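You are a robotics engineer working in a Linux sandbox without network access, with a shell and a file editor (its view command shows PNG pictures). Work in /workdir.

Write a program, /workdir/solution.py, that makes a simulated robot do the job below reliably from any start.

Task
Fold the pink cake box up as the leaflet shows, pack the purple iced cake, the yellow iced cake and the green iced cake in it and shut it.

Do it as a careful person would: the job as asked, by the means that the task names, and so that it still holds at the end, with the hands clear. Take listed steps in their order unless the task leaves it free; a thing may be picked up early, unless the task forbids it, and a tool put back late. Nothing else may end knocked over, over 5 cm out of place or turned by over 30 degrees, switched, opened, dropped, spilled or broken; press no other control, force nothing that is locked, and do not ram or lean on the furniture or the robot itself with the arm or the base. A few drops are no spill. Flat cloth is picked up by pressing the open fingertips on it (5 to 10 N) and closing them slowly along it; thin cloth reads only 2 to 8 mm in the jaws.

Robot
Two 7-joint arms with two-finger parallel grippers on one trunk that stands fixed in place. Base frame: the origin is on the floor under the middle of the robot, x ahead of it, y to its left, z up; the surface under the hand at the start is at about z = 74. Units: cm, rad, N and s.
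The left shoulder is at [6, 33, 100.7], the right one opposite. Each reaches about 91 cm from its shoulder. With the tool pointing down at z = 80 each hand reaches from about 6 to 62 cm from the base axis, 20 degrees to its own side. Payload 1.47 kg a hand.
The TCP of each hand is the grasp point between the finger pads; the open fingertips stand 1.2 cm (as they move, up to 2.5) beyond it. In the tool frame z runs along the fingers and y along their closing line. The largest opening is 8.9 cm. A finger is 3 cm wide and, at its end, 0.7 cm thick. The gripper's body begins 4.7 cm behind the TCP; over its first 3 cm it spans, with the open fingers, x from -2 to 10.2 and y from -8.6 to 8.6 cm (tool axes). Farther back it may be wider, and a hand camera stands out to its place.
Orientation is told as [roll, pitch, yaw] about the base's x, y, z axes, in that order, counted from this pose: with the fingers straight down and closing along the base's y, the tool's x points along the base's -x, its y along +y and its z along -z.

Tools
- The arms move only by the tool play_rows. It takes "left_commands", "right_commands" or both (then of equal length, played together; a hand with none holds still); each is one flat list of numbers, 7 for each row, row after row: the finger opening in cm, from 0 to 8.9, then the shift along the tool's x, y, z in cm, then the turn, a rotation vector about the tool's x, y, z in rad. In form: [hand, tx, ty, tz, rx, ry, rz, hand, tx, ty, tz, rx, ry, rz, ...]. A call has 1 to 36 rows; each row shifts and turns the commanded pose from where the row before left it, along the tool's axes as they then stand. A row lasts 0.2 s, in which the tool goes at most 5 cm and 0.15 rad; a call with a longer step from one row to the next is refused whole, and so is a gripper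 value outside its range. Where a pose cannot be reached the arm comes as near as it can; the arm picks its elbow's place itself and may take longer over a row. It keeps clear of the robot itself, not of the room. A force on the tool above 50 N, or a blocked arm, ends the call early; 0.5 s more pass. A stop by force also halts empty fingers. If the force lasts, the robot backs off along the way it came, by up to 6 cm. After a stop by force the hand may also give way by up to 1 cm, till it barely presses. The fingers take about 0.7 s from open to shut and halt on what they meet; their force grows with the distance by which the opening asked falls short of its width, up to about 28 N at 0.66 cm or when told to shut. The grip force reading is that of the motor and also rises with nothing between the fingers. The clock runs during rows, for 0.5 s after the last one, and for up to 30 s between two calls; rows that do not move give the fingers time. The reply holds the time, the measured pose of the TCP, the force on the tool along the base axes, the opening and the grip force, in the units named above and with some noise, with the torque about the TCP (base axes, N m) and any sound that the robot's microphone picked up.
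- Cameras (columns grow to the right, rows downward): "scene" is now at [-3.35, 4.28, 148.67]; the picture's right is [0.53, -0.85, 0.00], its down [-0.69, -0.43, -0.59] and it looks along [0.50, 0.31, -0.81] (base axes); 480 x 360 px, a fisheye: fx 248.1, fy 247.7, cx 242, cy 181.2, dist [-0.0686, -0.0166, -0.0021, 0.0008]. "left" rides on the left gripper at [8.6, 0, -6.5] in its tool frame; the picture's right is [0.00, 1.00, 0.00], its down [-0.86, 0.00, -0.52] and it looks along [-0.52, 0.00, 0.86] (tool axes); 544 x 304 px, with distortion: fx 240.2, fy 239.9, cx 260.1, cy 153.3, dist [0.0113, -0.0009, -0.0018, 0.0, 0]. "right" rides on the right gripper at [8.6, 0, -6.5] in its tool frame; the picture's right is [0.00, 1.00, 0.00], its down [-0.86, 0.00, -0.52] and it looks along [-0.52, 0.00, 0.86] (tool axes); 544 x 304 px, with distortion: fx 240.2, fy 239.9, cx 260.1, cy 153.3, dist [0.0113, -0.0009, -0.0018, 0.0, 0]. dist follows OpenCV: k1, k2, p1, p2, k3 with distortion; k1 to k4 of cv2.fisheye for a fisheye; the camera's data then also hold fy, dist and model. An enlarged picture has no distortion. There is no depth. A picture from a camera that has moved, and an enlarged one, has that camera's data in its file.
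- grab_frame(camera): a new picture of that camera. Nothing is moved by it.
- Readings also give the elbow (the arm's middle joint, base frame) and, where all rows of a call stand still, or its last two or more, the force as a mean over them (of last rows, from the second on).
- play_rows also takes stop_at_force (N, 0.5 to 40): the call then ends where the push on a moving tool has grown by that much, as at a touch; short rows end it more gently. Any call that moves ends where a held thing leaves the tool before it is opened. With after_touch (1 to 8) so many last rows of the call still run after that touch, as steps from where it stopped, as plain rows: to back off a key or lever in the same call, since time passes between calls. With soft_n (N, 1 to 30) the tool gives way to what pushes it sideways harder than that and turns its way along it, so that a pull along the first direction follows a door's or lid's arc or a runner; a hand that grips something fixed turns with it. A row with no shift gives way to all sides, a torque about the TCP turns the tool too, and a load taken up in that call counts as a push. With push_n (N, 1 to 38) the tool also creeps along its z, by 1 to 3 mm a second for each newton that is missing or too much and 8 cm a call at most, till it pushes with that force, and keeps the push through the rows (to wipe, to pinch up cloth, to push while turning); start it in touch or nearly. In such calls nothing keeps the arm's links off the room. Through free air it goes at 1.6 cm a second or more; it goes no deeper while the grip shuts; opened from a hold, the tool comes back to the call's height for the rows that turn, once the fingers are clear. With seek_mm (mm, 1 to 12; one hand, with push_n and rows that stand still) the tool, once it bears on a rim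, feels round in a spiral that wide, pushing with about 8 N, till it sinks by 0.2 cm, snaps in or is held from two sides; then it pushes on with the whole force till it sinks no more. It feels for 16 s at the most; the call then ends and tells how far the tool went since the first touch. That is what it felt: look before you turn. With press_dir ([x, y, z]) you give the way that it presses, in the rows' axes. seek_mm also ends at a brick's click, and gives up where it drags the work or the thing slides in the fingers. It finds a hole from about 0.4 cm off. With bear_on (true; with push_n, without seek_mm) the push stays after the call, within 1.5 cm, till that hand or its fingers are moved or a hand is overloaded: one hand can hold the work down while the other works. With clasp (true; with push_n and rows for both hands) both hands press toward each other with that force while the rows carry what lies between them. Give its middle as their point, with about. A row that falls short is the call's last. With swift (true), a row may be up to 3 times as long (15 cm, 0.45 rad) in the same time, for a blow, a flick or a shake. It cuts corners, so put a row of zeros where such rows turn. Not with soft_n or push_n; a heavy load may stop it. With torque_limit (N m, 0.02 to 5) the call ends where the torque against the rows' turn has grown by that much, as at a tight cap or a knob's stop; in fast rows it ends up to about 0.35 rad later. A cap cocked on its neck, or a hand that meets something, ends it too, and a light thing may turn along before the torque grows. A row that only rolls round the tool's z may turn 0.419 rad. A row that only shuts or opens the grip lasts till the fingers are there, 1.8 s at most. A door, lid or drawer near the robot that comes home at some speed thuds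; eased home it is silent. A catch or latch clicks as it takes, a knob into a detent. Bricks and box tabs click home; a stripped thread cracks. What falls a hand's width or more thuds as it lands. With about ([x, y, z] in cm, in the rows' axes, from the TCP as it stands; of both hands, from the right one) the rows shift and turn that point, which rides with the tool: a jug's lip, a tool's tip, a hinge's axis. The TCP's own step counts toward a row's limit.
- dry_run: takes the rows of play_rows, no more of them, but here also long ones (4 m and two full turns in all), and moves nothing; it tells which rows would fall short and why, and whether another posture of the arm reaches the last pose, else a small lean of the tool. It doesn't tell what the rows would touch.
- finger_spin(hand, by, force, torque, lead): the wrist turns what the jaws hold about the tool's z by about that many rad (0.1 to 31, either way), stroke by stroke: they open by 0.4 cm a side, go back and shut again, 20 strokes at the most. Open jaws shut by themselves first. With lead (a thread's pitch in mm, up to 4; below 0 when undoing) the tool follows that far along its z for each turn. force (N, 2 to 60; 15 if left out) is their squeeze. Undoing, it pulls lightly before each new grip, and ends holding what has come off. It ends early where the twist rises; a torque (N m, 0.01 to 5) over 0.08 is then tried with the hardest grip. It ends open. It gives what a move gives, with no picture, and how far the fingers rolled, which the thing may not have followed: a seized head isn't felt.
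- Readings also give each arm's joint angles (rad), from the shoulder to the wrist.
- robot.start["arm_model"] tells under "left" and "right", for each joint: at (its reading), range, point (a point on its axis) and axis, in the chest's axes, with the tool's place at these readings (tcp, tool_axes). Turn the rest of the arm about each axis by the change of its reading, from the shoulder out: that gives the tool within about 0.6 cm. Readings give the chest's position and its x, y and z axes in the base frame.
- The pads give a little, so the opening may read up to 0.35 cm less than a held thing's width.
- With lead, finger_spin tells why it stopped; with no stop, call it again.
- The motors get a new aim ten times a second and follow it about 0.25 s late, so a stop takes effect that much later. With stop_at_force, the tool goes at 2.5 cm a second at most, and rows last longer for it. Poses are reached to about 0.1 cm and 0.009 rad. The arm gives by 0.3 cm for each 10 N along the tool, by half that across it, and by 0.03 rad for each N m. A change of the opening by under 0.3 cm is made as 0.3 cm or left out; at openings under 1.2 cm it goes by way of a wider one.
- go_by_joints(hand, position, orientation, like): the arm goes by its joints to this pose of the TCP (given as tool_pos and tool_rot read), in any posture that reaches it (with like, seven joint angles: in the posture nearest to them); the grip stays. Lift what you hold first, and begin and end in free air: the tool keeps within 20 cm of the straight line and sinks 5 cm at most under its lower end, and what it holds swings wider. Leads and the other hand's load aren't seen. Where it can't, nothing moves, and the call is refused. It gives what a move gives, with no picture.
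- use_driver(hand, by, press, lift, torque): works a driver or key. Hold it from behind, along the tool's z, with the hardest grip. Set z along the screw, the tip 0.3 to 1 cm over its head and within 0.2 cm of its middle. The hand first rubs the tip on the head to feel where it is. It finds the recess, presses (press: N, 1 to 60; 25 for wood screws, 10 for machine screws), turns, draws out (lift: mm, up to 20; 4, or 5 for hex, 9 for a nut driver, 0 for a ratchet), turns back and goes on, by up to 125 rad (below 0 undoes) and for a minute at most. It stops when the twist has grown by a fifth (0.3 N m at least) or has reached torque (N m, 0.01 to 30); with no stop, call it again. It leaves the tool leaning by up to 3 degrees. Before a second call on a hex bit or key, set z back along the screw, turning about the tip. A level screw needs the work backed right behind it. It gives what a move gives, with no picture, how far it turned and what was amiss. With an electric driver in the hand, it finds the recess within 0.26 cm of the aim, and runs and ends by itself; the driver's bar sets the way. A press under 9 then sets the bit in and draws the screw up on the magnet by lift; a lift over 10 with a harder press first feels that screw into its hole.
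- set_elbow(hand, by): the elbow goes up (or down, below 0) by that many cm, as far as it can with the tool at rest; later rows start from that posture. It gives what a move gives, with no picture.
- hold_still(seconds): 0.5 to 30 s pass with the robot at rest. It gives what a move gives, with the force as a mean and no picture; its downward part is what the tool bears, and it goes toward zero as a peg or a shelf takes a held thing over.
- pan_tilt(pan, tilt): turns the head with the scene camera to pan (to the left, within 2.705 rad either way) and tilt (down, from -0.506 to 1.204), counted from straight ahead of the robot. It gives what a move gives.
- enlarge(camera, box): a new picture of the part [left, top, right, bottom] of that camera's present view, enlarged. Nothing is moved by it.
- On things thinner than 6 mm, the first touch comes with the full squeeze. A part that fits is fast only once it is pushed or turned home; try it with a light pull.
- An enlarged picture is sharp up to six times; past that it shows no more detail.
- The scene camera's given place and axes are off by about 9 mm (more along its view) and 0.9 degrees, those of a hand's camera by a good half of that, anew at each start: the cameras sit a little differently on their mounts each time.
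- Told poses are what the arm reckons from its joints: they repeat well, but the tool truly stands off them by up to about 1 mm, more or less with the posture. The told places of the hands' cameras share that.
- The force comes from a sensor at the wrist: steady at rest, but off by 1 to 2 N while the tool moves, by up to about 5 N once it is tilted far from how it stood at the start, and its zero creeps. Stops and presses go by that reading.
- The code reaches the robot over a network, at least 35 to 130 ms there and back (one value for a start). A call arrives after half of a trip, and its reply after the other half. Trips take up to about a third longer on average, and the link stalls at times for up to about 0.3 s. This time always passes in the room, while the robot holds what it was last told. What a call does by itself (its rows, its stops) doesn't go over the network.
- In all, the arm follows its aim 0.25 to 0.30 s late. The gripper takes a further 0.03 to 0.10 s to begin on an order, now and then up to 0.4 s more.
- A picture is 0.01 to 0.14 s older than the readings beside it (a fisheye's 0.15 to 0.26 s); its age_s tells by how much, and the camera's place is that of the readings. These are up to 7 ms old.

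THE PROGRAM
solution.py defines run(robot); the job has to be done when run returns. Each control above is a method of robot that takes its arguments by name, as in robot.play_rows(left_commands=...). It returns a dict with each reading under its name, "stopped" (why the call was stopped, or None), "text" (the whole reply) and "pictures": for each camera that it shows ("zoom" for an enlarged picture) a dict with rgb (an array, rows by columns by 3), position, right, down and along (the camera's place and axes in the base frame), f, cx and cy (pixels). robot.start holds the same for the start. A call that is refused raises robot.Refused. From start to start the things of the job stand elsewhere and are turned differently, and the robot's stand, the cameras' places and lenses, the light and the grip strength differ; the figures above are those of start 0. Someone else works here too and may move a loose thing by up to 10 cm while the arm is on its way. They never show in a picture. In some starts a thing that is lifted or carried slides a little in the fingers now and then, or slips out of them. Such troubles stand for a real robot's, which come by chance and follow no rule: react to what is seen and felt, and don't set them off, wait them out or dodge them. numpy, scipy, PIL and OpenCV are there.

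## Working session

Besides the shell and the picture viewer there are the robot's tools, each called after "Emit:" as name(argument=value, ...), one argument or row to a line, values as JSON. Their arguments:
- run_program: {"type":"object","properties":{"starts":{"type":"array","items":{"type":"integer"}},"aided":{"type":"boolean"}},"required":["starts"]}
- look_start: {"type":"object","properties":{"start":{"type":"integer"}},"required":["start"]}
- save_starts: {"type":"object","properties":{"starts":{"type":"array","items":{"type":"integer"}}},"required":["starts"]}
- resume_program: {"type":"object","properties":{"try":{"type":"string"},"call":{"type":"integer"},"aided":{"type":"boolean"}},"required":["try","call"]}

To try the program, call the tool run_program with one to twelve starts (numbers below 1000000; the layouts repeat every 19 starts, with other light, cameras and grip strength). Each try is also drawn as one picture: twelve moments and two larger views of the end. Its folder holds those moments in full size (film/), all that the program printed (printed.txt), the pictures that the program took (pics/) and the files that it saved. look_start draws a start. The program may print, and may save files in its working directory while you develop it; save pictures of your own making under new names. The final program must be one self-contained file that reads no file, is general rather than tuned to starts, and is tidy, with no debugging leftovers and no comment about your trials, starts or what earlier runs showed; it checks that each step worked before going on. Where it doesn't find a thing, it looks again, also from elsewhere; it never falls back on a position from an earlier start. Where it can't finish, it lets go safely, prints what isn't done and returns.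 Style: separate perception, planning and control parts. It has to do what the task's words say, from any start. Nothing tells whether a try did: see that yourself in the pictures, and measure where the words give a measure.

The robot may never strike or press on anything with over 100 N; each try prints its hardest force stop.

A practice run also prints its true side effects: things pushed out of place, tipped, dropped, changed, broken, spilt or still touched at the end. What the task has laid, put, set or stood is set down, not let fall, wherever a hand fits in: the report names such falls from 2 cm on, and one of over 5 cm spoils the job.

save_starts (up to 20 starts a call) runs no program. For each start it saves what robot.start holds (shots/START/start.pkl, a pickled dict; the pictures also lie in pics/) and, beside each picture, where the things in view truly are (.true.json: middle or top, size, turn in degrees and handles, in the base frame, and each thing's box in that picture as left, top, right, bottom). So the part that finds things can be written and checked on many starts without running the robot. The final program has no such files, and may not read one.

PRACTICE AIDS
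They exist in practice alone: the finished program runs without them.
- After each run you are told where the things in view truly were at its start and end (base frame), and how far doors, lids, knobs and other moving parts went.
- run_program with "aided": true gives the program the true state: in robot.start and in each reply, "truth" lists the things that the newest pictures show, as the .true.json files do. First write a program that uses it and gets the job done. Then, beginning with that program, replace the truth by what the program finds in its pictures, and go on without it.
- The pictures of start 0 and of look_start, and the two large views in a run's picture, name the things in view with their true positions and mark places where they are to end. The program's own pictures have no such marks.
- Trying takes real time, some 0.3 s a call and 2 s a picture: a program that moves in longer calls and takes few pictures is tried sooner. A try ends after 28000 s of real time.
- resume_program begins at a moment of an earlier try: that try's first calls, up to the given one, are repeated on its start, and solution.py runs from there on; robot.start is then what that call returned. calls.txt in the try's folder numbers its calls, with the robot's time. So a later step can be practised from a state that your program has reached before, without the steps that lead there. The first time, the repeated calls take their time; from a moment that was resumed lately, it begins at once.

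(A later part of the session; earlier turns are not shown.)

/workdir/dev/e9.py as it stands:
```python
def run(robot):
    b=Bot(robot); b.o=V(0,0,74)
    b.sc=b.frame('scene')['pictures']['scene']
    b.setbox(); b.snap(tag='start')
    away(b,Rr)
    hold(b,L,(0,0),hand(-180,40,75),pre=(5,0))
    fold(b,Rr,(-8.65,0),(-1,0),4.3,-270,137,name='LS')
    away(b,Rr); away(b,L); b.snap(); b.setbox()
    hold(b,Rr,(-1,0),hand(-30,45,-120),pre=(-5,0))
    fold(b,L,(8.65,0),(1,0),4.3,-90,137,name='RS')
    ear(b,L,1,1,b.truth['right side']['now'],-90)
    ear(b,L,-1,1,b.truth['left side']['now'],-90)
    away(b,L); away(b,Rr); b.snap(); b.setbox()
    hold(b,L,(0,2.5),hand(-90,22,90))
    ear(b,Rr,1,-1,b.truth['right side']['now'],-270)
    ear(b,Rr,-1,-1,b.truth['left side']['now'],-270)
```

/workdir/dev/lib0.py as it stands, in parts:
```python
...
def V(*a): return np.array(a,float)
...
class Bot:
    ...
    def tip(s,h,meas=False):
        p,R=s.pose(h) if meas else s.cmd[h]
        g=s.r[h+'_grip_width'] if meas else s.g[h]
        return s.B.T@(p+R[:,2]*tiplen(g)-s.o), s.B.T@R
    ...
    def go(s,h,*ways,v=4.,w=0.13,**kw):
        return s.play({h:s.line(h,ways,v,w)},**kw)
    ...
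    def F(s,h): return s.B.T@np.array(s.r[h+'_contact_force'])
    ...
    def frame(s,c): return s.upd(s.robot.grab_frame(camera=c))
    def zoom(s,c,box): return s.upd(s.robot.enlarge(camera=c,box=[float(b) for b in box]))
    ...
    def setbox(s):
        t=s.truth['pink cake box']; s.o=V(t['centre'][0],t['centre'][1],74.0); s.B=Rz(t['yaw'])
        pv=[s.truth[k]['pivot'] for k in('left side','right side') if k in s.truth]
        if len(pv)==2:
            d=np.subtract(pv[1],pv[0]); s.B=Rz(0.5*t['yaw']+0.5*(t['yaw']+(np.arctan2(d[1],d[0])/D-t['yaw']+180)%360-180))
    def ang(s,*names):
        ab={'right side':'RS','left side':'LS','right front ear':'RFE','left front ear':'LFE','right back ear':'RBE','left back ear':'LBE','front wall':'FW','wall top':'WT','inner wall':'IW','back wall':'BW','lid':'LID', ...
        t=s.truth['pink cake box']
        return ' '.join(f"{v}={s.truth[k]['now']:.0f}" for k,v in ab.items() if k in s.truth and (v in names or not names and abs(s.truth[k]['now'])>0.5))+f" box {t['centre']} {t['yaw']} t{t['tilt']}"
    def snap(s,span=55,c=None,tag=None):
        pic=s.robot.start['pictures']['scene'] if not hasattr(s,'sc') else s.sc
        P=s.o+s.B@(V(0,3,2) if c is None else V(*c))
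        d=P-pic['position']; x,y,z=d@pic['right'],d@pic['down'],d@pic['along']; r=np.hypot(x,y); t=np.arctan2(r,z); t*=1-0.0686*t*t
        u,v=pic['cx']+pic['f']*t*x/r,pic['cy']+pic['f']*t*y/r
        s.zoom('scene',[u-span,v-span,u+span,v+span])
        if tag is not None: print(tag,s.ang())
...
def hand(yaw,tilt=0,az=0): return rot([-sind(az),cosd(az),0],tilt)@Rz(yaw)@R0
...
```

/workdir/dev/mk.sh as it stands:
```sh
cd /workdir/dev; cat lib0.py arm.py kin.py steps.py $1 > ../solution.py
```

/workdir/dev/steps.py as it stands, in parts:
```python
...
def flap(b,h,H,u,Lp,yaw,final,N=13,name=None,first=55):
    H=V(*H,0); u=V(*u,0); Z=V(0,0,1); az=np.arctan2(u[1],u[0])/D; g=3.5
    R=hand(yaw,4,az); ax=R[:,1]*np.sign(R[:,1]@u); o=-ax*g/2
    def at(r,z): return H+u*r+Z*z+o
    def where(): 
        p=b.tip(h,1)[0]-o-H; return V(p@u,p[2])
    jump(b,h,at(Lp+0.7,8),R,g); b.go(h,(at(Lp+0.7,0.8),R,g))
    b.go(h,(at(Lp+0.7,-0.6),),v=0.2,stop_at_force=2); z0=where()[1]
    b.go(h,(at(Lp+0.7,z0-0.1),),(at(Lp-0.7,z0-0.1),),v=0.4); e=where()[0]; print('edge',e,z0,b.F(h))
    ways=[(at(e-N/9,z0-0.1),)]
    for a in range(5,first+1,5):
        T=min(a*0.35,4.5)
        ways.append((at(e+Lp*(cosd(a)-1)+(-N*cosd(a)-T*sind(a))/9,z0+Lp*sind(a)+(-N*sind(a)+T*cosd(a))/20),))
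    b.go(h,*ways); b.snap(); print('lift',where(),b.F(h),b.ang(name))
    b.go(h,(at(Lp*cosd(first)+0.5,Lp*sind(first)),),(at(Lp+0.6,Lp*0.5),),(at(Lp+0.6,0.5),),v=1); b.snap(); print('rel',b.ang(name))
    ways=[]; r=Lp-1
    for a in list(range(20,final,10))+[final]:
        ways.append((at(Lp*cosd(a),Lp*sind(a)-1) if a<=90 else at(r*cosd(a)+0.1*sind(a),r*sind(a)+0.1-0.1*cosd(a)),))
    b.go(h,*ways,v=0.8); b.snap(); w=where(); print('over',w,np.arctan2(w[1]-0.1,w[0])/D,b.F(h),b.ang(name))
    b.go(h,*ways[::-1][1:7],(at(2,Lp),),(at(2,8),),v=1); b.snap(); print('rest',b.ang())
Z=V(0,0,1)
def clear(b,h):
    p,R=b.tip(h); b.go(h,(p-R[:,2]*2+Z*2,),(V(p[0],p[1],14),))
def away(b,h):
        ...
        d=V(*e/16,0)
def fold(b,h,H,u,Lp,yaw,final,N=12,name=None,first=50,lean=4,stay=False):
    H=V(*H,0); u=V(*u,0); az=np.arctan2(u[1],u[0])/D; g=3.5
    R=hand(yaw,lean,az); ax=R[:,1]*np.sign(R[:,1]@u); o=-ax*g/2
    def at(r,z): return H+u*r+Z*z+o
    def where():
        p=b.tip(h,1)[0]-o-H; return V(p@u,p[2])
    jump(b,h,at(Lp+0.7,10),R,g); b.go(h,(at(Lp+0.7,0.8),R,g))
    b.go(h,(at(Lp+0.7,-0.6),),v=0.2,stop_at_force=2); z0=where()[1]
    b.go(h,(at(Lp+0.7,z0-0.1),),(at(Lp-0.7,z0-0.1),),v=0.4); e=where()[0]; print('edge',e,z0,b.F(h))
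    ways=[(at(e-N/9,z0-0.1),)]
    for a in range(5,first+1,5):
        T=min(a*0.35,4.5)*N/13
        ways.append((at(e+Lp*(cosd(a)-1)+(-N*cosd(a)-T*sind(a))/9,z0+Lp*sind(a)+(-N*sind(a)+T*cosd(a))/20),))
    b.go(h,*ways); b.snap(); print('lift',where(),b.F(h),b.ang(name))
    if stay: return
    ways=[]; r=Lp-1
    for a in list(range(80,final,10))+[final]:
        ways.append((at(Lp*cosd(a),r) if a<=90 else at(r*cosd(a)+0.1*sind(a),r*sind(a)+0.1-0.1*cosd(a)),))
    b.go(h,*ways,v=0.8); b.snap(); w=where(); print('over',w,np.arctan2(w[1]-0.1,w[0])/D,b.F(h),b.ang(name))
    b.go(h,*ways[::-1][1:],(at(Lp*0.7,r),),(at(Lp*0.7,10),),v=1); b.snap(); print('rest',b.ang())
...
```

```bash
cd /workdir; sed -n 48,62p runs/016_start18/calls.txt; cat > dev/e10.py <<'E'
def run(robot):
    b=Bot(robot); b.o=V(48.2,3.1,74); b.g[L]=0
    b.sc=b.frame('scene')['pictures']['scene']
    h=Rr; H=V(-8.65,0,0); u=V(-1,0,0); Lp=4.3
    for g,lean,d,n in ((3.5,4,0.7,2),(3.5,0,0.7,2),(3.5,8,0.7,2),(3.5,12,0.7,2),(3.5,16,0.7,2),(3.5,-4,0.7,2),(3.5,8,0.5,2),(3.5,8,0.9,2),(3.5,8,0.7,8),(3.5,4,0.9,2),(3.5,0,0.9,2),(2,8,0.7,2),(6,8,0.7,2)):
        R=hand(-270,lean,180); ax=R[:,1]*np.sign(R[:,1]@u); o=-ax*g/2
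        def at(r,z): return H+u*r+Z*z+o
        def where():
            p=b.tip(h,1)[0]-o-H; return V(p@u,p[2])
        b.go(h,(at(Lp+0.7,0.8),R,g),(None,),(None,)); F0=b.F(h)
        b.go(h,(at(Lp+0.7,-0.6),),v=0.2,stop_at_force=2); z0=where()[1]
        b.go(h,(at(Lp+0.7,z0-0.1),),(at(Lp-0.6,z0-0.1),),v=0.4); e=where()[0]
        b.go(h,(at(e-d,z0-0.1),),(None,)); s=f'{g} {lean} {d} {n} z0 {z0:.2f} {where()} {b.F(h)-F0} '
        b.go(h,(at(e-d,z0+0.9),),v=1.01/n); print(s,where(),b.F(h)-F0)
        b.go(h,(at(Lp+0.7,0.8),))
    b.snap(tag='end')
E
sh dev/mk.sh e10.py
```

```text
48 74.0 s go_by_joints
49 76.0 s go_by_joints
50 77.5 s play_rows
51 79.4 s play_rows
52 80.7 s play_rows
53 82.7 s play_rows
54 84.1 s play_rows
55 85.5 s play_rows
56 86.6 s play_rows
57 90.0 s go_by_joints
58 91.2 s play_rows
59 93.0 s play_rows
60 94.6 s play_rows
61 96.0 s play_rows
62 98.0 s play_rows
```

Emit:
resume_program(
  try="016_start18",
  call=57,
  aided=true,
)

```text
start 18: the program ran to its end; ended at 189 s after 82 calls; force stops 0; side effects: cake box is still touched; picture: runs/017_start18/film.png
truly, at the start (base frame, cm): pink cake box middle [47.5, 12.4, 74.1], turned -70.0 degrees; purple iced cake middle [45.3, 31.1, 75.2], turned -51.0 degrees; pink cake box inside top [47.7, 12.4, 74.3], turned -70.0 degrees; yellow iced cake middle [38.7, 41.2, 75.2], turned -82.0 degrees; green iced cake middle [50.7, -7.1, 75.2], turned -174.0 degrees; pink cake box left back ear middle [52.0, 25.5, 74.1], turned to 0.0 degrees (shut 90.0, open 0.0); pink cake box left side middle [43.8, 22.5, 74.1], turned to 0.0 degrees (shut 90.0, open 0.0); pink cake box left lid wing middle [60.5, 27.6, 74.1], turned to 0.0 degrees (shut 90.0, open 0.0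); pink cake box right front ear middle [42.8, -0.9, 74.1], turned to -0.0 degrees (shut 90.0, open 0.0); pink cake box left front ear middle [35.3, 19.4, 74.1], turned to -0.0 degrees (shut 90.0, open 0.0); pink cake box right side middle [51.3, 2.2, 74.1], turned to 0.0 degrees (shut 90.0, open 0.0); pink cake box front wall middle [39.2, 9.3, 74.1], turned to -0.0 degrees (shut 90.0, open 0.0); pink cake box wall top middle [36.9, 8.5, 74.1], turned to -0.0 degrees (shut 90.0, open 0.0); pink cake box inner wall middle [34.6, 7.6, 74.1], turned to 0.0 degrees (shut 90.0, open 0.0); pink cake box right back ear middle [59.5, 5.3, 74.1], turned to 0.0 degrees (shut 90.0, open 0.0); pink cake box back wall middle [55.8, 15.4, 74.1], turned to -0.0 degrees (shut 90.0, open 0.0)
truly, at the end (base frame, cm): pink cake box middle [48.2, 3.1, 74.1], turned 0.0 degrees; purple iced cake middle [47.9, 41.0, 75.2], turned -51.0 degrees; pink cake box inside top [48.2, 3.3, 74.3], turned 0.0 degrees; yellow iced cake middle [38.7, 41.2, 75.2], turned -82.0 degrees; green iced cake middle [30.9, -28.0, 75.2], turned -174.0 degrees; pink cake box left side middle [37.3, 3.1, 74.1], turned to 0.1 degrees (shut 90.0, open 0.0); pink cake box back wall middle [48.2, 11.9, 74.1], turned to 0.1 degrees (shut 90.0, open 0.0); pink cake box left back ear middle [37.4, 11.9, 74.2], turned to 0.1 degrees (shut 90.0, open 0.0); pink cake box left front ear middle [37.3, -5.9, 74.2], turned to 0.1 degrees (shut 90.0, open 0.0); pink cake box front wall middle [48.1, -5.7, 74.2], turned to 0.1 degrees (shut 90.0, open 0.0); pink cake box right side middle [59.0, 3.1, 74.2], turned to 0.1 degrees (shut 90.0, open 0.0); pink cake box right back ear middle [59.0, 11.8, 74.2], turned to 0.2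 degrees (shut 90.0, open 0.0); pink cake box right front ear middle [58.9, -6.0, 74.2], turned to 0.0 degrees (shut 90.0, open 0.0); pink cake box inner wall middle [48.1, -10.7, 74.2], turned to -0.0 degrees (shut 90.0, open 0.0); pink cake box lid middle [48.2, 20.2, 74.2], turned to -0.1 degrees (shut 90.0, open 0.0); pink cake box left lid wing middle [38.4, 20.5, 74.2], turned to 0.0 degrees (shut 90.0, open 0.0)
truly, parts that move: pink cake box left back ear turns from 90 (shut) to 0 (open) degrees: 0 at the start, 0 to 0.1 on the way, 0.1 at the end; pink cake box left side turns from 90 (shut) to 0 (open) degrees: 0 at the start, 0 to 9.7 on the way, 0.1 at the end; pink cake box left lid wing turns from 90 (shut) to 0 (open) degrees: 0 at the start, 0 to 0.1 on the way, 0 at the end; pink cake box right front ear turns from 90 (shut) to 0 (open) degrees: -0 at the start, -0 to -0 on the way, 0 at the end; pink cake box left front ear turns from 90 (shut) to 0 (open) degrees: -0 at the start, -0 to 0.1 on the way, 0.1 at the end; pink cake box right side turns from 90 (shut) to 0 (open) degrees: 0 at the start, 0 to 0.1 on the way, 0.1 at the end; pink cake box front wall turns from 90 (shut) to 0 (open) degrees: -0 at the start, -0 to 0.1 on the way, 0.1 at the end; pink cake box wall top turns from 90 (shut) to 0 (open) degrees: -0 at the start, -0 to -0 on the way, -0 at the end
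  (left)3.5 4 0.7 2 z0 0.01 [4.14 0.01] [-12.6  -1.4   6.9]  [3.48 0.86] [ 0.   0.1 -0.1]
3.5 0 0.7 2 z0 0.26 [3.19 0.27] [-2.   0.2  3.2]  [3.1  1.16] [-0.1  0.  -0.1]
3.5 8 0.7 2 z0 0.05 [4.14 0.02] [-11.6  -1.    6.3]  [4.09 0.69] [-9.6  0.2 -0.8]
3.5 12 0.7 2 z0 0.08 [4.13 0.05] [-11.7  -3.1   7.2]  [4.11 0.66] [-9.6 -0.3 -0.7]
3.5 16 0.7 2 z0 0.12 [4.12 0.11] [-11.8  -3.2   7.3]  [4.08 0.76] [-9.6 -0.5 -0.7]
3.5 -4 0.7 2 z0 0.55 [3.07 0.45] [-0.8  0.6  2.7]  [3.04 1.41] [-0.3 -0.1  0.3]
3.5 8 0.5 2 z0 0.04 [4.21 0.01] [-9.1 -2.1  5.2]  [4.17 0.71] [-5.9  1.  -1.6]
3.5 8 0.9 2 z0 0.06 [4.16 0.03] [-13.4  -3.2   7.4]  [4.14 0.64] [-10.7   1.   -1.1]
3.5 8 0.7 8 z0 0.06 [4.17 0.03] [-10.9  -1.3   5.9]  [4.14 0.63] [-9.4 -0.1 -1.3]
  (left)3.5 4 0.9 2 z0 0.04 [ 4.22 -0.  ] [-13.1  -0.6   7.3]  [3.47 0.89] [-0.1  0.   0. ]
3.5 0 0.9 2 z0 0.28 [2.83 0.28] [-1.6  0.3  2.5]  [2.85 1.16] [-0.1  0.1 -0.1]
2 8 0.7 2 z0 0.08 [4.16 0.04] [-11.2  -3.1   6.9]  [4.12 0.66] [-8.8 -0.2 -1.3]
6 8 0.7 2 z0 0.05 [4.11 0.  ] [-10.5  -0.8   5.3]  [4.08 0.71] [-8.8  1.  -1. ]
end  box [48.2, 3.1, 74.1] 0.0 t0
```

```bash
cd /workdir
python - <<'E'
s=open('dev/steps.py').read()
s=s.replace("first=50,lean=4,stay=False):\n    H=V(*H,0); u=V(*u,0); az=np.arctan2(u[1],u[0])/D; g=3.5","first=45,lean=12,stay=False):\n    H=V(*H,0); u=V(*u,0); az=np.arctan2(u[1],u[0])/D; g=3.")
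s=s.replace("def fold(b,h,H,u,Lp,yaw,final,N=12,","def fold(b,h,H,u,Lp,yaw,final,N=8,")
s=s.replace("(at(Lp+0.7,z0-0.1),),(at(Lp-0.7,z0-0.1),),v=0.4); e=where()[0]; print('edge',e,z0,b.F(h))\n    ways=[(at(e-N/9,z0-0.1),)]\n    for a in range(5,first+1,5):\n        T=min(a*0.35,4.5)*N/13","(at(Lp+0.7,z0-0.1),),(at(Lp-0.6,z0-0.1),),v=0.4); e=where()[0]; print('edge',e,z0,b.F(h))\n    ways=[(at(e-N/9,z0-0.1),)]\n    for a in range(5,first+1,5):\n        T=min(a*0.35,4.5)*0.8")
s=s.replace("def clear(b,h):\n    p,R=b.tip(h); b.go(h,(p-R[:,2]*2+Z*2,),(V(p[0],p[1],14),))","def clear(b,h):\n    p,R=b.tip(h,1); b.go(h,(b.tip(h)[0]+Z*3,),v=1); b.go(h,(b.tip(h)[0]-R[:,2]*5+Z*5,))")
open('dev/steps.py','w').write(s)
E
sh dev/mk.sh e9.py
```

```text
(no output)
```

Emit:
resume_program(
  try="011_start18",
  call=45,
  aided=true,
)

```text
start 18: the program ran to its end; ended at 208 s after 83 calls; force stops 0; side effects: cake box is still touched; picture: runs/018_start18/film.png
truly, at the start (base frame, cm): pink cake box middle [47.5, 12.4, 74.1], turned -70.0 degrees; purple iced cake middle [45.3, 31.1, 75.2], turned -51.0 degrees; pink cake box inside top [47.7, 12.4, 74.3], turned -70.0 degrees; yellow iced cake middle [38.7, 41.2, 75.2], turned -82.0 degrees; green iced cake middle [50.7, -7.1, 75.2], turned -174.0 degrees; pink cake box left back ear middle [52.0, 25.5, 74.1], turned to 0.0 degrees (shut 90.0, open 0.0); pink cake box left side middle [43.8, 22.5, 74.1], turned to 0.0 degrees (shut 90.0, open 0.0); pink cake box left lid wing middle [60.5, 27.6, 74.1], turned to 0.0 degrees (shut 90.0, open 0.0); pink cake box right front ear middle [42.8, -0.9, 74.1], turned to -0.0 degrees (shut 90.0, open 0.0); pink cake box left front ear middle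 [35.3, 19.4, 74.1], turned to -0.0 degrees (shut 90.0, open 0.0); pink cake box right side middle [51.3, 2.2, 74.1], turned to 0.0 degrees (shut 90.0, open 0.0); pink cake box front wall middle [39.2, 9.3, 74.1], turned to -0.0 degrees (shut 90.0, open 0.0); pink cake box wall top middle [36.9, 8.5, 74.1], turned to -0.0 degrees (shut 90.0, open 0.0); pink cake box inner wall middle [34.6, 7.6, 74.1], turned to 0.0 degrees (shut 90.0, open 0.0); pink cake box right back ear middle [59.5, 5.3, 74.1], turned to 0.0 degrees (shut 90.0, open 0.0); pink cake box back wall middle [55.8, 15.4, 74.1], turned to -0.0 degrees (shut 90.0, open 0.0)
truly, at the end (base frame, cm): pink cake box middle [47.2, 2.9, 74.1], turned 0.0 degrees; purple iced cake middle [47.9, 41.0, 75.2], turned -51.0 degrees; pink cake box inside top [47.2, 3.1, 74.3], turned 0.0 degrees; yellow iced cake middle [38.7, 41.2, 75.2], turned -82.0 degrees; green iced cake middle [30.9, -28.0, 75.2], turned -174.0 degrees; pink cake box back wall middle [47.3, 11.7, 74.1], turned to 0.2 degrees (shut 90.0, open 0.0); pink cake box left back ear middle [39.8, 9.8, 77.1], turned to 77.7 degrees (shut 90.0, open 0.0); pink cake box right back ear middle [54.8, 9.7, 77.1], turned to 77.3 degrees (shut 90.0, open 0.0); pink cake box left side middle [37.6, 3.0, 76.1], turned to 63.9 degrees (shut 90.0, open 0.0); pink cake box right side middle [56.9, 2.8, 76.1], turned to 62.1 degrees (shut 90.0, open 0.0); pink cake box left front ear middle [39.9, -4.0, 77.2], turned to 75.5 degrees (shut 90.0, open 0.0); pink cake box front wall middle [47.1, -5.9, 74.2], turned to 0.2 degrees (shut 90.0, open 0.0); pink cake box right front ear middle [54.5, -4.2, 77.3], turned to 74.7 degrees (shut 90.0, open 0.0); pink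 cake box lid middle [47.3, 20.0, 74.2], turned to -0.0 degrees (shut 90.0, open 0.0); pink cake box wall top middle [47.1, -8.4, 74.2], turned to -0.0 degrees (shut 90.0, open 0.0); pink cake box inner wall middle [47.1, -10.9, 74.2], turned to -0.0 degrees (shut 90.0, open 0.0)
truly, parts that move: pink cake box left back ear turns from 90 (shut) to 0 (open) degrees: 0 at the start, -0.3 to 147.7 on the way, 77.7 at the end; pink cake box left side turns from 90 (shut) to 0 (open) degrees: 0 at the start, 0 to 134.3 on the way, 63.9 at the end; pink cake box left lid wing turns from 90 (shut) to 0 (open) degrees: 0 at the start, 0 to 0.1 on the way, 0.1 at the end; pink cake box right front ear turns from 90 (shut) to 0 (open) degrees: -0 at the start, -0 to 148.4 on the way, 74.7 at the end; pink cake box left front ear turns from 90 (shut) to 0 (open) degrees: -0 at the start, -0.2 to 149.1 on the way, 75.5 at the end; pink cake box right side turns from 90 (shut) to 0 (open) degrees: 0 at the start, 0 to 133.4 on the way, 62.1 at the end; pink cake box front wall turns from 90 (shut) to 0 (open) degrees: -0 at the start, -0 to 0.2 on the way, 0.2 at the end; pink cake box wall top turns from 90 (shut) to 0 (open) degrees: -0 at the start, -0 to -0 on the way, -0 at the end
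start  box [48.2, 3.1, 74.2] 0.0 t0
hold [-2.8  1.7 10.6] [ 0.08 -0.03  0.61]
hold [ 0.3 -0.4 27.9] [ 0.07 -0.02  0.52]
hold [ 3.9 -1.  27.9] [ 0.07 -0.02  0.51]
jump right [ 2.34  0.34 -1.42  2.32  0.28  0.66  2.32] [2.347, 0.349, -1.422, 2.325, 0.288, 0.653, 2.307] None low 83.82403857224654 94.43285312057756 86.76868465627291
edge 4.122954492154895 0.10394054479904868 [-10.   -2.4   6.2]
lift [2.71 3.09] [-16.9  -4.9  10.9] LS=45 box [48.2, 3.1, 74.1] 0.0 t0
over [-2.2   2.31] 134.843927778579 [-4.9 -0.3  1.6] LS=134 box [48.2, 3.1, 74.1] 0.0 t0
rest LS=68 box [48.2, 3.1, 74.1] 0.0 t0
jump right [ 0.39 -0.13 -0.    2.25  0.    1.02  0.39] [0.419, -0.124, -0.028, 2.243, -0.003, 1.026, 0.391] None low 88.89084265431259 99.7465854712851 94.50931910820874
  SHORT left 2.12 0.045 [0.307, 0.454, 0.068, 2.135, 1.052, 0.789, -0.492] head pan, tilt: [0.148, 0.949]
hold [-2.4  -1.31 12.8 ] [-0.93  0.09  0.64]
hold [-7.68 -5.52 30.6 ] [-0.93  0.1   0.64]
hold [-3.6  -0.41 30.4 ] [-0.92  0.1   0.66]
edge 4.172733318982589 0.08288922600218429 [ 9.3  -0.97  0.4 ]
lift [2.51 3.39] [8.1  0.22 3.2 ] RS=52 box [47.4, 3.4, 74.1] 0.0 t0
over [-2.26  2.6 ] 132.09928296840474 [2.3  0.41 3.5 ] RS=133 box [47.4, 3.4, 74.1] 0.0 t0
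rest RS=67 LS=68 box [47.4, 3.4, 74.1] 0.0 t0
ear [ 0.2 -0.2  0.6] RS=61 LS=68 RBE=146 box [47.4, 3.4, 74.1] 0.0 t0
rest RS=61 LS=68 RBE=77 box [47.4, 3.4, 74.1] 0.0 t0
ear [ 0.9  0.5 -0.1] RS=61 LS=63 RBE=77 LBE=148 box [47.5, 3.4, 74.1] 0.0 t0
rest RS=61 LS=63 RBE=77 LBE=78 box [47.5, 3.4, 74.1] 0.0 t0
  SHORT right 1.92 0.035 [0.539, 0.571, -0.087, 2.445, -0.7, -0.712, -1.403] head pan, tilt: [0.148, 0.949]
hold [-4.11  2.58 11.7 ] [0.11 2.57 0.79]
hold [-2.3  -0.21 29.4 ] [0.12 2.56 0.78]
hold [-0.3 -0.3 30.1] [0.12 2.56 0.78]
ear [-0.2 -0.3 -0.1] RS=62 LS=63 RFE=148 RBE=77 LBE=78 box [47.2, 2.9, 74.1] 0.0 t0
rest RS=62 LS=63 RFE=75 RBE=77 LBE=78 box [47.2, 2.9, 74.1] 0.0 t0
ear [ 0.2 -0.2 -0.1] RS=62 LS=65 RFE=75 LFE=149 RBE=77 LBE=78 box [47.2, 2.9, 74.1] 0.0 t0
rest RS=62 LS=64 RFE=75 LFE=76 RBE=77 LBE=78 box [47.2, 2.9, 74.1] 0.0 t0
```

```bash
cd /workdir; tail -3 runs/018_start18/calls.txt; cat > dev/e11.py <<'E'
def run(robot):
    b=Bot(robot); b.o=V(0,0,74); b.g[L]=0
    b.sc=b.frame('scene')['pictures']['scene']
    b.setbox(); b.snap(tag='start')
    h=Rr
    fold(b,h,(0,-6.65),(0,-1),9.15,-180,100,N=5,name='FW',first=35)
    def at(y,z,lean,g):
        R=hand(-180,lean,-90); ax=R[:,1]*np.sign(R[1,1]); return (V(0,y,z)-ax*(g/2+0.33),R,g)
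    b.go(h,(b.tip(h)[0]+Z*3,),at(-14,12,12,3.2),at(-14,6.5,12,3.2))
    for w in ((-8,6.8,12,3.2),(-5,6.9,12,3.2),(-3.5,6.4,12,3.2),(-3,5.5,12,3.2),(-3,4.6,12,3.2),(-3.2,3.8,12,3.2),(-3.4,3,8,3.2),(-3.5,2,2,3.2),(-4.3,1.6,0,2.2),(-5,1.6,0,1.5),(-5.5,1.6,0,1.0)):
        b.go(h,at(*w),v=0.8); b.snap(); print(w,b.F(h),b.r['right_grip_width'],b.r['right_gripper_force'],b.ang('RS','LS','RFE','LFE','FW','WT','IW'))
    b.go(h,(None,None,2.5),(b.tip(h)[0]+Z*8,)); b.snap(tag='end'); b.frame(h)
E
sh dev/mk.sh e11.py
```

```text
126 204.3 s enlarge
127 207.7 s play_rows
128 207.7 s enlarge
```

Emit:
resume_program(
  try="018_start18",
  call=128,
  aided=true,
)

```text
start 18: the program ran to its end; ended at 243 s after 39 calls; force stops 0; side effects: cake box is still touched; picture: runs/019_start18/film.png
truly, at the start (base frame, cm): pink cake box middle [47.5, 12.4, 74.1], turned -70.0 degrees; purple iced cake middle [45.3, 31.1, 75.2], turned -51.0 degrees; pink cake box inside top [47.7, 12.4, 74.3], turned -70.0 degrees; yellow iced cake middle [38.7, 41.2, 75.2], turned -82.0 degrees; green iced cake middle [50.7, -7.1, 75.2], turned -174.0 degrees; pink cake box left back ear middle [52.0, 25.5, 74.1], turned to 0.0 degrees (shut 90.0, open 0.0); pink cake box left side middle [43.8, 22.5, 74.1], turned to 0.0 degrees (shut 90.0, open 0.0); pink cake box left lid wing middle [60.5, 27.6, 74.1], turned to 0.0 degrees (shut 90.0, open 0.0); pink cake box right front ear middle [42.8, -0.9, 74.1], turned to -0.0 degrees (shut 90.0, open 0.0); pink cake box left front ear middle [35.3, 19.4, 74.1], turned to -0.0 degrees (shut 90.0, open 0.0); pink cake box right side middle [51.3, 2.2, 74.1], turned to 0.0 degrees (shut 90.0, open 0.0); pink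 cake box front wall middle [39.2, 9.3, 74.1], turned to -0.0 degrees (shut 90.0, open 0.0); pink cake box wall top middle [36.9, 8.5, 74.1], turned to -0.0 degrees (shut 90.0, open 0.0); pink cake box inner wall middle [34.6, 7.6, 74.1], turned to 0.0 degrees (shut 90.0, open 0.0); pink cake box right back ear middle [59.5, 5.3, 74.1], turned to 0.0 degrees (shut 90.0, open 0.0); pink cake box back wall middle [55.8, 15.4, 74.1], turned to -0.0 degrees (shut 90.0, open 0.0)
truly, at the end (base frame, cm): pink cake box middle [47.2, 2.9, 74.1], turned 0.0 degrees; purple iced cake middle [47.9, 41.0, 75.2], turned -51.0 degrees; pink cake box inside top [47.2, 3.1, 74.3], turned 0.0 degrees; yellow iced cake middle [38.7, 41.2, 75.2], turned -82.0 degrees; green iced cake middle [30.9, -28.0, 75.2], turned -174.0 degrees; pink cake box back wall middle [47.3, 11.7, 74.1], turned to 0.2 degrees (shut 90.0, open 0.0); pink cake box left back ear middle [39.8, 9.8, 77.1], turned to 77.6 degrees (shut 90.0, open 0.0); pink cake box right back ear middle [54.8, 9.7, 77.1], turned to 77.3 degrees (shut 90.0, open 0.0); pink cake box right side middle [56.9, 2.8, 76.1], turned to 62.1 degrees (shut 90.0, open 0.0); pink cake box left side middle [37.6, 3.0, 76.1], turned to 63.9 degrees (shut 90.0, open 0.0); pink cake box left front ear middle [39.9, -4.0, 77.2], turned to 75.4 degrees (shut 90.0, open 0.0); pink cake box right front ear middle [54.5, -4.2, 77.3], turned to 74.6 degrees (shut 90.0, open 0.0); pink cake box front wall middle [47.1, -5.9, 74.2], turned to 0.7 degrees (shut 90.0, open 0.0); pink cake box wall top middle [47.1, -8.4, 74.2], turned to -0.5 degrees (shut 90.0, open 0.0); pink cake box lid middle [47.3, 20.0, 74.2], turned to -0.1 degrees (shut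 90.0, open 0.0); pink cake box inner wall middle [47.1, -10.9, 74.2], turned to -0.2 degrees (shut 90.0, open 0.0)
truly, parts that move: pink cake box left back ear turns from 90 (shut) to 0 (open) degrees: 0 at the start, -0.3 to 147.7 on the way, 77.6 at the end; pink cake box left side turns from 90 (shut) to 0 (open) degrees: 0 at the start, 0 to 134.3 on the way, 63.9 at the end; pink cake box left lid wing turns from 90 (shut) to 0 (open) degrees: 0 at the start, 0 to 0.1 on the way, 0.1 at the end; pink cake box right front ear turns from 90 (shut) to 0 (open) degrees: -0 at the start, -0 to 148.4 on the way, 74.6 at the end; pink cake box left front ear turns from 90 (shut) to 0 (open) degrees: -0 at the start, -0.2 to 149.1 on the way, 75.4 at the end; pink cake box right side turns from 90 (shut) to 0 (open) degrees: 0 at the start, 0 to 133.4 on the way, 62.1 at the end; pink cake box front wall turns from 90 (shut) to 0 (open) degrees: -0 at the start, -0 to 0.8 on the way, 0.7 at the end; pink cake box wall top turns from 90 (shut) to 0 (open) degrees: -0 at the start, -0.5 to -0 on the way, -0.5 at the end
start RS=62 LS=64 RFE=75 LFE=76 RBE=77 LBE=78 box [47.2, 2.9, 74.1] 0.0 t0
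jump right [ 0.39  0.05 -0.    2.31  0.3   0.71  0.18] [0.51, 0.059, -0.119, 2.304, 0.302, 0.721, 0.176] None low 86.77573279690833 87.2206137076661 86.77573279690833
edge 8.977117435505534 0.10133802601035713 [-1.65 -8.11  3.7 ]
lift [6.61 5.28] [ 0.3 -0.1 -0.4] FW=1 box [47.2, 2.9, 74.1] 0.0 t0
over [-1.37  8.04] 99.75960730886507 [ 0.2  0.2 -0.6] FW=1 box [47.2, 2.9, 74.1] 0.0 t0
rest RS=62 LS=64 RFE=75 LFE=75 RBE=77 LBE=78 FW=1 box [47.2, 2.9, 74.1] 0.0 t0
(-8, 6.8, 12, 3.2) [ 0.2 -0.1 -0.6] 3.28 0.1 RS=62 LS=64 RFE=75 LFE=75 FW=1 WT=-0 IW=-0 box [47.2, 2.9, 74.1] 0.0 t0
(-5, 6.9, 12, 3.2) [ 0.2  0.  -0.5] 3.28 0.0 RS=62 LS=64 RFE=75 LFE=75 FW=1 WT=-0 IW=-0 box [47.2, 2.9, 74.1] 0.0 t0
(-3.5, 6.4, 12, 3.2) [ 0.2 -0.1 -0.3] 3.28 0.2 RS=62 LS=64 RFE=75 LFE=75 FW=1 WT=-0 IW=-0 box [47.2, 2.9, 74.1] 0.0 t0
(-3, 5.5, 12, 3.2) [ 0.2  0.2 -0.2] 3.28 0.0 RS=62 LS=64 RFE=75 LFE=75 FW=1 WT=-0 IW=-0 box [47.2, 2.9, 74.1] 0.0 t0
(-3, 4.6, 12, 3.2) [ 0.1  0.  -0.3] 3.28 0.1 RS=62 LS=64 RFE=75 LFE=75 FW=1 WT=-0 IW=-0 box [47.2, 2.9, 74.1] 0.0 t0
(-3.2, 3.8, 12, 3.2) [ 0.   0.  -0.4] 3.28 0.0 RS=62 LS=64 RFE=75 LFE=75 FW=1 WT=-0 IW=-0 box [47.2, 2.9, 74.1] 0.0 t0
(-3.4, 3, 8, 3.2) [-0.1 -0.2 -0.6] 3.28 0.0 RS=62 LS=64 RFE=75 LFE=75 FW=1 WT=-0 IW=-0 box [47.2, 2.9, 74.1] 0.0 t0
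(-3.5, 2, 2, 3.2) [-0.   0.3 -0.4] 3.28 0.0 RS=62 LS=64 RFE=75 LFE=75 FW=1 WT=-0 IW=-0 box [47.2, 2.9, 74.1] 0.0 t0
(-4.3, 1.6, 0, 2.2) [ 0.1  0.2 -0.2] 2.2 0.3 RS=62 LS=64 RFE=75 LFE=75 FW=1 WT=-0 IW=-0 box [47.2, 2.9, 74.1] 0.0 t0
(-5, 1.6, 0, 1.5) [-0.   0.1 -0.1] 1.48 0.1 RS=62 LS=64 RFE=75 LFE=75 FW=1 WT=-0 IW=-0 box [47.2, 2.9, 74.1] 0.0 t0
(-5.5, 1.6, 0, 1.0) [ 0.1  0.2 -0.1] 0.99 0.1 RS=62 LS=64 RFE=75 LFE=75 FW=1 WT=-0 IW=-0 box [47.2, 2.9, 74.1] 0.0 t0
end RS=62 LS=64 RFE=75 LFE=75 RBE=77 LBE=78 FW=1 box [47.2, 2.9, 74.1] 0.0 t0
```

```bash
cd /workdir; sed -n 129,140p runs/019_start18/calls.txt; cat > dev/e10.py <<'E'
def run(robot):
    b=Bot(robot); b.o=V(47.2,2.9,74); b.g[L]=0
    b.sc=b.frame('scene')['pictures']['scene']
    h=Rr; H=V(0,-6.65,0); u=V(0,-1,0); Lp=9.15
    for k,(g,lean,d) in enumerate(((3,12,0.55),(3,8,0.55),(3,12,0.3),(3,12,0.9),(3,20,0.55))):
        R=hand(-180,lean,-90); ax=R[:,1]*np.sign(R[:,1]@u); o=-ax*g/2
        def at(r,z): return H+u*r+Z*z+o
        def where():
            p=b.tip(h,1)[0]-o-H; return V(p@u,p[2])
        b.go(h,(at(Lp+0.7,0.8),R,g),(None,),(None,)); F0=b.F(h)
        b.go(h,(at(Lp+0.7,-0.6),),v=0.2,stop_at_force=2); z0=where()[1]
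        b.go(h,(at(Lp+0.7,z0-0.1),),(at(Lp-0.5,z0-0.1),),v=0.4); e=where()[0]
        b.go(h,(at(e-d,z0-0.1),),(None,)); print(f'{g} {lean} {d} z0 {z0:.2f} {where()} {b.F(h)-F0} ')
        if k==0: b.frame(h); b.zoom(h,[180,150,340,300])
        for dz in (0.1,0.3,0.6,1.2):
            b.go(h,(at(e-d,z0+dz),)); print('  ',where(),b.F(h)-F0,end='')
        b.snap(); print(b.ang('FW','WT','IW'))
        b.go(h,(at(Lp+0.7,0.8),))
    b.snap(tag='end')
E
sh dev/mk.sh e10.py
```

```text
129 207.8 s grab_frame
130 207.8 s enlarge
131 209.1 s play_rows
132 212.5 s go_by_joints
133 213.7 s play_rows
134 215.4 s play_rows
135 217.0 s play_rows
136 219.2 s play_rows
137 219.2 s enlarge
138 222.2 s play_rows
139 222.2 s enlarge
140 225.0 s play_rows
```

Emit:
resume_program(
  try="019_start18",
  call=132,
  aided=true,
)

```text
start 18: the program ran to its end; ended at 260 s after 54 calls; force stops 0; side effects: cake box is still touched; picture: runs/020_start18/film.png
truly, at the start (base frame, cm): pink cake box middle [47.5, 12.4, 74.1], turned -70.0 degrees; purple iced cake middle [45.3, 31.1, 75.2], turned -51.0 degrees; pink cake box inside top [47.7, 12.4, 74.3], turned -70.0 degrees; yellow iced cake middle [38.7, 41.2, 75.2], turned -82.0 degrees; green iced cake middle [50.7, -7.1, 75.2], turned -174.0 degrees; pink cake box left back ear middle [52.0, 25.5, 74.1], turned to 0.0 degrees (shut 90.0, open 0.0); pink cake box left side middle [43.8, 22.5, 74.1], turned to 0.0 degrees (shut 90.0, open 0.0); pink cake box left lid wing middle [60.5, 27.6, 74.1], turned to 0.0 degrees (shut 90.0, open 0.0); pink cake box right front ear middle [42.8, -0.9, 74.1], turned to -0.0 degrees (shut 90.0, open 0.0); pink cake box left front ear middle [35.3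, 19.4, 74.1], turned to -0.0 degrees (shut 90.0, open 0.0); pink cake box right side middle [51.3, 2.2, 74.1], turned to 0.0 degrees (shut 90.0, open 0.0); pink cake box front wall middle [39.2, 9.3, 74.1], turned to -0.0 degrees (shut 90.0, open 0.0); pink cake box wall top middle [36.9, 8.5, 74.1], turned to -0.0 degrees (shut 90.0, open 0.0); pink cake box inner wall middle [34.6, 7.6, 74.1], turned to 0.0 degrees (shut 90.0, open 0.0); pink cake box right back ear middle [59.5, 5.3, 74.1], turned to 0.0 degrees (shut 90.0, open 0.0); pink cake box back wall middle [55.8, 15.4, 74.1], turned to -0.0 degrees (shut 90.0, open 0.0)
truly, at the end (base frame, cm): pink cake box middle [47.2, 3.0, 74.1], turned 0.0 degrees; purple iced cake middle [47.9, 41.0, 75.2], turned -51.0 degrees; pink cake box inside top [47.2, 3.2, 74.3], turned 0.0 degrees; yellow iced cake middle [38.7, 41.2, 75.2], turned -82.0 degrees; green iced cake middle [30.9, -28.0, 75.2], turned -174.0 degrees; pink cake box inner wall middle [47.1, -10.8, 74.3], turned to 1.1 degrees (shut 90.0, open 0.0); pink cake box wall top middle [47.1, -8.3, 74.2], turned to 0.9 degrees (shut 90.0, open 0.0); pink cake box back wall middle [47.3, 11.8, 74.1], turned to 0.2 degrees (shut 90.0, open 0.0); pink cake box front wall middle [47.1, -5.8, 74.2], turned to 0.3 degrees (shut 90.0, open 0.0); pink cake box left back ear middle [39.8, 9.9, 77.1], turned to 77.6 degrees (shut 90.0, open 0.0); pink cake box right back ear middle [54.8, 9.8, 77.1], turned to 77.3 degrees (shut 90.0, open 0.0); pink cake box right side middle [56.9, 2.9, 76.1], turned to 62.1 degrees (shut 90.0, open 0.0); pink cake box left side middle [37.6, 3.1, 76.1], turned to 63.9 degrees (shut 90.0, open 0.0); pink cake box right front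 ear middle [54.5, -4.1, 77.3], turned to 74.6 degrees (shut 90.0, open 0.0); pink cake box left front ear middle [39.9, -4.0, 77.2], turned to 75.4 degrees (shut 90.0, open 0.0); pink cake box lid middle [47.3, 20.1, 74.2], turned to -0.1 degrees (shut 90.0, open 0.0)
truly, parts that move: pink cake box left back ear turns from 90 (shut) to 0 (open) degrees: 0 at the start, 0 to 77.7 on the way, 77.6 at the end; pink cake box left side turns from 90 (shut) to 0 (open) degrees: 0 at the start, 0 to 63.9 on the way, 63.9 at the end; pink cake box left lid wing turns from 90 (shut) to 0 (open) degrees: 0 at the start, 0 to 0 on the way, 0 at the end; pink cake box right front ear turns from 90 (shut) to 0 (open) degrees: -0 at the start, -0 to 74.7 on the way, 74.6 at the end; pink cake box left front ear turns from 90 (shut) to 0 (open) degrees: -0 at the start, -0 to 75.5 on the way, 75.4 at the end; pink cake box right side turns from 90 (shut) to 0 (open) degrees: 0 at the start, 0 to 62.1 on the way, 62.1 at the end; pink cake box front wall turns from 90 (shut) to 0 (open) degrees: -0 at the start, -0 to 5.4 on the way, 0.3 at the end; pink cake box wall top turns from 90 (shut) to 0 (open) degrees: -0 at the start, -0 to 3.7 on the way, 0.9 at the end
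3 12 0.55 z0 0.10 [8.94 0.09] [-2.6 -8.1  4.6] 
   [8.93 0.11] [ 0.8 -7.  -0.1]   [8.94 0.25] [ 0.8 -7.2 -0.3]   [8.92 0.59] [ 1.4 -7.1  0. ]   [8.84 1.24] [ 1.3 -5.6 -0.1]FW=4 WT=3 IW=3 box [47.2, 2.9, 74.1] 0.0 t0
3 8 0.55 z0 0.07 [8.94 0.04] [-0.3 -8.3  3.8] 
   [8.94 0.05] [ 1.3 -7.7 -0.2]   [8.93 0.19] [ 0.6 -7.8  0.2]   [8.91 0.49] [-0.5 -7.7 -0.2]   [8.84 1.09] [ 1.2 -7.1  0.2]FW=5 WT=3 IW=3 box [47.2, 2.9, 74.1] 0.0 t0
3 12 0.3 z0 0.09 [8.94 0.08] [-0.6 -5.3  3.3] 
   [8.95 0.12] [ 1.  -4.5 -0.4]   [8.94 0.31] [ 1.2 -4.6 -0.3]   [8.91 0.59] [ 1.4 -4.5 -0.5]   [8.88 1.13] [ 1.1 -3.7 -0.2]FW=5 WT=3 IW=2 box [47.2, 2.9, 74.1] 0.0 t0
3 12 0.9 z0 0.09 [8.86 0.08] [ -2.1 -11.1   5.6] 
   [8.85 0.09] [ -0.7 -11.6   2.1]   [8.86 0.23] [  0.5 -10.1   0. ]   [8.83 0.53] [ 0.3 -9.8  0.1]   [8.77 1.12] [ 0.4 -9.4  0.6]FW=4 WT=4 IW=3 box [47.2, 3.0, 74.1] 0.0 t0
3 20 0.55 z0 0.20 [8.84 0.17] [-1.5 -7.9  4.1] 
   [8.85 0.18] [-0.3 -6.7  0.6]   [8.84 0.33] [ 0.1 -6.6 -0.4]   [8.84 0.62] [ 0.4 -6.2 -0.5]   [8.75 1.28] [ 0.3 -5.6  0. ]FW=5 WT=3 IW=3 box [47.2, 3.0, 74.1] 0.0 t0
end RS=62 LS=64 RFE=75 LFE=75 RBE=77 LBE=78 WT=1 IW=1 box [47.2, 3.0, 74.1] 0.0 t0
```

```bash
cd /workdir; python - <<'E'
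s=open('dev/steps.py').read()
s=s.replace("    ways=[(at(e-N/9,z0-0.1),)]\n    for a in range(5,first+1,5):","    ways=[(at(e-N/9,z0-0.1),)]\n    for a in [np.arcsin(z/Lp)/D for z in (0.02,0.12,0.25,0.45,0.7,1.0)]+list(np.linspace(np.arcsin(1.4/Lp)/D,first,7)):")
open('dev/steps.py','w').write(s)
E
sh dev/mk.sh e11.py
```

```text
(no output)
```

Emit:
resume_program(
  try="018_start18",
  call=128,
  aided=true,
)

```text
start 18: the program ran to its end; ended at 244 s after 39 calls; force stops 0; side effects: cake box is still touched; picture: runs/021_start18/film.png
truly, at the start (base frame, cm): pink cake box middle [47.5, 12.4, 74.1], turned -70.0 degrees; purple iced cake middle [45.3, 31.1, 75.2], turned -51.0 degrees; pink cake box inside top [47.7, 12.4, 74.3], turned -70.0 degrees; yellow iced cake middle [38.7, 41.2, 75.2], turned -82.0 degrees; green iced cake middle [50.7, -7.1, 75.2], turned -174.0 degrees; pink cake box left back ear middle [52.0, 25.5, 74.1], turned to 0.0 degrees (shut 90.0, open 0.0); pink cake box left side middle [43.8, 22.5, 74.1], turned to 0.0 degrees (shut 90.0, open 0.0); pink cake box left lid wing middle [60.5, 27.6, 74.1], turned to 0.0 degrees (shut 90.0, open 0.0); pink cake box right front ear middle [42.8, -0.9, 74.1], turned to -0.0 degrees (shut 90.0, open 0.0); pink cake box left front ear middle [35.3, 19.4, 74.1], turned to -0.0 degrees (shut 90.0, open 0.0); pink cake box right side middle [51.3, 2.2, 74.1], turned to 0.0 degrees (shut 90.0, open 0.0); pink cake box front wall middle [39.2, 9.3, 74.1], turned to -0.0 degrees (shut 90.0, open 0.0); pink cake box wall top middle [36.9, 8.5, 74.1], turned to -0.0 degrees (shut 90.0, open 0.0); pink cake box inner wall middle [34.6, 7.6, 74.1], turned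 to 0.0 degrees (shut 90.0, open 0.0); pink cake box right back ear middle [59.5, 5.3, 74.1], turned to 0.0 degrees (shut 90.0, open 0.0); pink cake box back wall middle [55.8, 15.4, 74.1], turned to -0.0 degrees (shut 90.0, open 0.0)
truly, at the end (base frame, cm): pink cake box middle [47.2, 2.9, 74.1], turned 0.0 degrees; purple iced cake middle [47.9, 41.0, 75.2], turned -51.0 degrees; pink cake box inside top [47.2, 3.1, 74.3], turned 0.0 degrees; yellow iced cake middle [38.7, 41.2, 75.2], turned -82.0 degrees; green iced cake middle [30.9, -28.0, 75.2], turned -174.0 degrees; pink cake box back wall middle [47.3, 11.7, 74.1], turned to 0.2 degrees (shut 90.0, open 0.0); pink cake box left back ear middle [39.8, 9.8, 77.1], turned to 77.6 degrees (shut 90.0, open 0.0); pink cake box right back ear middle [54.8, 9.7, 77.1], turned to 77.3 degrees (shut 90.0, open 0.0); pink cake box left side middle [37.6, 3.0, 76.1], turned to 63.9 degrees (shut 90.0, open 0.0); pink cake box right side middle [56.9, 2.8, 76.1], turned to 62.1 degrees (shut 90.0, open 0.0); pink cake box left front ear middle [39.9, -4.0, 77.2], turned to 75.4 degrees (shut 90.0, open 0.0); pink cake box right front ear middle [54.5, -4.2, 77.3], turned to 74.6 degrees (shut 90.0, open 0.0); pink cake box front wall middle [47.1, -5.9, 74.2], turned to 2.3 degrees (shut 90.0, open 0.0); pink cake box wall top middle [47.1, -8.4, 74.3], turned to -1.5 degrees (shut 90.0, open 0.0); pink cake box lid middle [47.3, 20.0, 74.2], turned to -0.1 degrees (shut 90.0, open 0.0); pink cake box inner wall middle [47.1, -10.8, 74.3], turned to -1.3 degrees (shut 90.0, open 0.0)
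truly, parts that move: pink cake box left back ear turns from 90 (shut) to 0 (open) degrees: 0 at the start, 0 to 77.7 on the way, 77.6 at the end; pink cake box left side turns from 90 (shut) to 0 (open) degrees: 0 at the start, 0 to 63.9 on the way, 63.9 at the end; pink cake box left lid wing turns from 90 (shut) to 0 (open) degrees: 0 at the start, 0 to 0 on the way, 0 at the end; pink cake box right front ear turns from 90 (shut) to 0 (open) degrees: -0 at the start, -0 to 74.7 on the way, 74.6 at the end; pink cake box left front ear turns from 90 (shut) to 0 (open) degrees: -0 at the start, -0 to 75.5 on the way, 75.4 at the end; pink cake box right side turns from 90 (shut) to 0 (open) degrees: 0 at the start, 0 to 62.1 on the way, 62.1 at the end; pink cake box front wall turns from 90 (shut) to 0 (open) degrees: -0 at the start, -0 to 2.3 on the way, 2.3 at the end; pink cake box wall top turns from 90 (shut) to 0 (open) degrees: -0 at the start, -1.6 to -0 on the way, -1.5 at the end
start RS=62 LS=64 RFE=75 LFE=76 RBE=77 LBE=78 box [47.2, 2.9, 74.1] 0.0 t0
jump right [ 0.39  0.05 -0.    2.31  0.3   0.71  0.18] [0.511, 0.058, -0.119, 2.309, 0.305, 0.714, 0.169] None low 86.77573279690833 87.2206137076661 86.77573279690833
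edge 8.96746019652441 0.11343084158797412 [-1.46 -7.71  3.7 ]
lift [6.54 5.29] [ 0.1  0.3 -0.4] FW=2 box [47.2, 2.9, 74.1] 0.0 t0
over [-1.41  8.09] 100.02875071755949 [ 0.2  0.1 -0.4] FW=2 box [47.2, 2.9, 74.1] 0.0 t0
rest RS=62 LS=64 RFE=75 LFE=76 RBE=77 LBE=78 FW=2 WT=-2 IW=-1 box [47.2, 2.9, 74.1] 0.0 t0
(-8, 6.8, 12, 3.2) [ 0.   0.  -0.6] 3.28 0.0 RS=62 LS=64 RFE=75 LFE=76 FW=2 WT=-2 IW=-1 box [47.2, 2.9, 74.1] 0.0 t0
(-5, 6.9, 12, 3.2) [ 0.1  0.1 -0.7] 3.28 0.1 RS=62 LS=64 RFE=75 LFE=76 FW=2 WT=-2 IW=-1 box [47.2, 2.9, 74.1] 0.0 t0
(-3.5, 6.4, 12, 3.2) [ 0.1  0.1 -0.3] 3.28 0.0 RS=62 LS=64 RFE=75 LFE=76 FW=2 WT=-2 IW=-1 box [47.2, 2.9, 74.1] 0.0 t0
(-3, 5.5, 12, 3.2) [ 0.2  0.  -0.4] 3.28 0.1 RS=62 LS=64 RFE=75 LFE=76 FW=2 WT=-2 IW=-1 box [47.2, 2.9, 74.1] 0.0 t0
(-3, 4.6, 12, 3.2) [ 0.1  0.1 -0.5] 3.28 0.1 RS=62 LS=64 RFE=75 LFE=76 FW=2 WT=-2 IW=-1 box [47.2, 2.9, 74.1] 0.0 t0
(-3.2, 3.8, 12, 3.2) [ 0.1  0.1 -0.6] 3.28 0.0 RS=62 LS=64 RFE=75 LFE=76 FW=2 WT=-2 IW=-1 box [47.2, 2.9, 74.1] 0.0 t0
(-3.4, 3, 8, 3.2) [ 0.1  0.2 -0.6] 3.28 0.0 RS=62 LS=64 RFE=75 LFE=76 FW=2 WT=-2 IW=-1 box [47.2, 2.9, 74.1] 0.0 t0
(-3.5, 2, 2, 3.2) [-0.   0.3 -0.3] 3.31 0.0 RS=62 LS=64 RFE=75 LFE=76 FW=2 WT=-2 IW=-1 box [47.2, 2.9, 74.1] 0.0 t0
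(-4.3, 1.6, 0, 2.2) [ 0.1  0.4 -0.4] 2.2 0.0 RS=62 LS=64 RFE=75 LFE=76 FW=2 WT=-2 IW=-1 box [47.2, 2.9, 74.1] 0.0 t0
(-5, 1.6, 0, 1.5) [ 0.2  0.4 -0.1] 1.51 0.0 RS=62 LS=64 RFE=75 LFE=76 FW=2 WT=-2 IW=-1 box [47.2, 2.9, 74.1] 0.0 t0
(-5.5, 1.6, 0, 1.0) [-0.   0.3 -0.2] 0.99 0.1 RS=62 LS=64 RFE=75 LFE=76 FW=2 WT=-2 IW=-1 box [47.2, 2.9, 74.1] 0.0 t0
end RS=62 LS=64 RFE=75 LFE=75 RBE=77 LBE=78 FW=2 WT=-2 IW=-1 box [47.2, 2.9, 74.1] 0.0 t0
```

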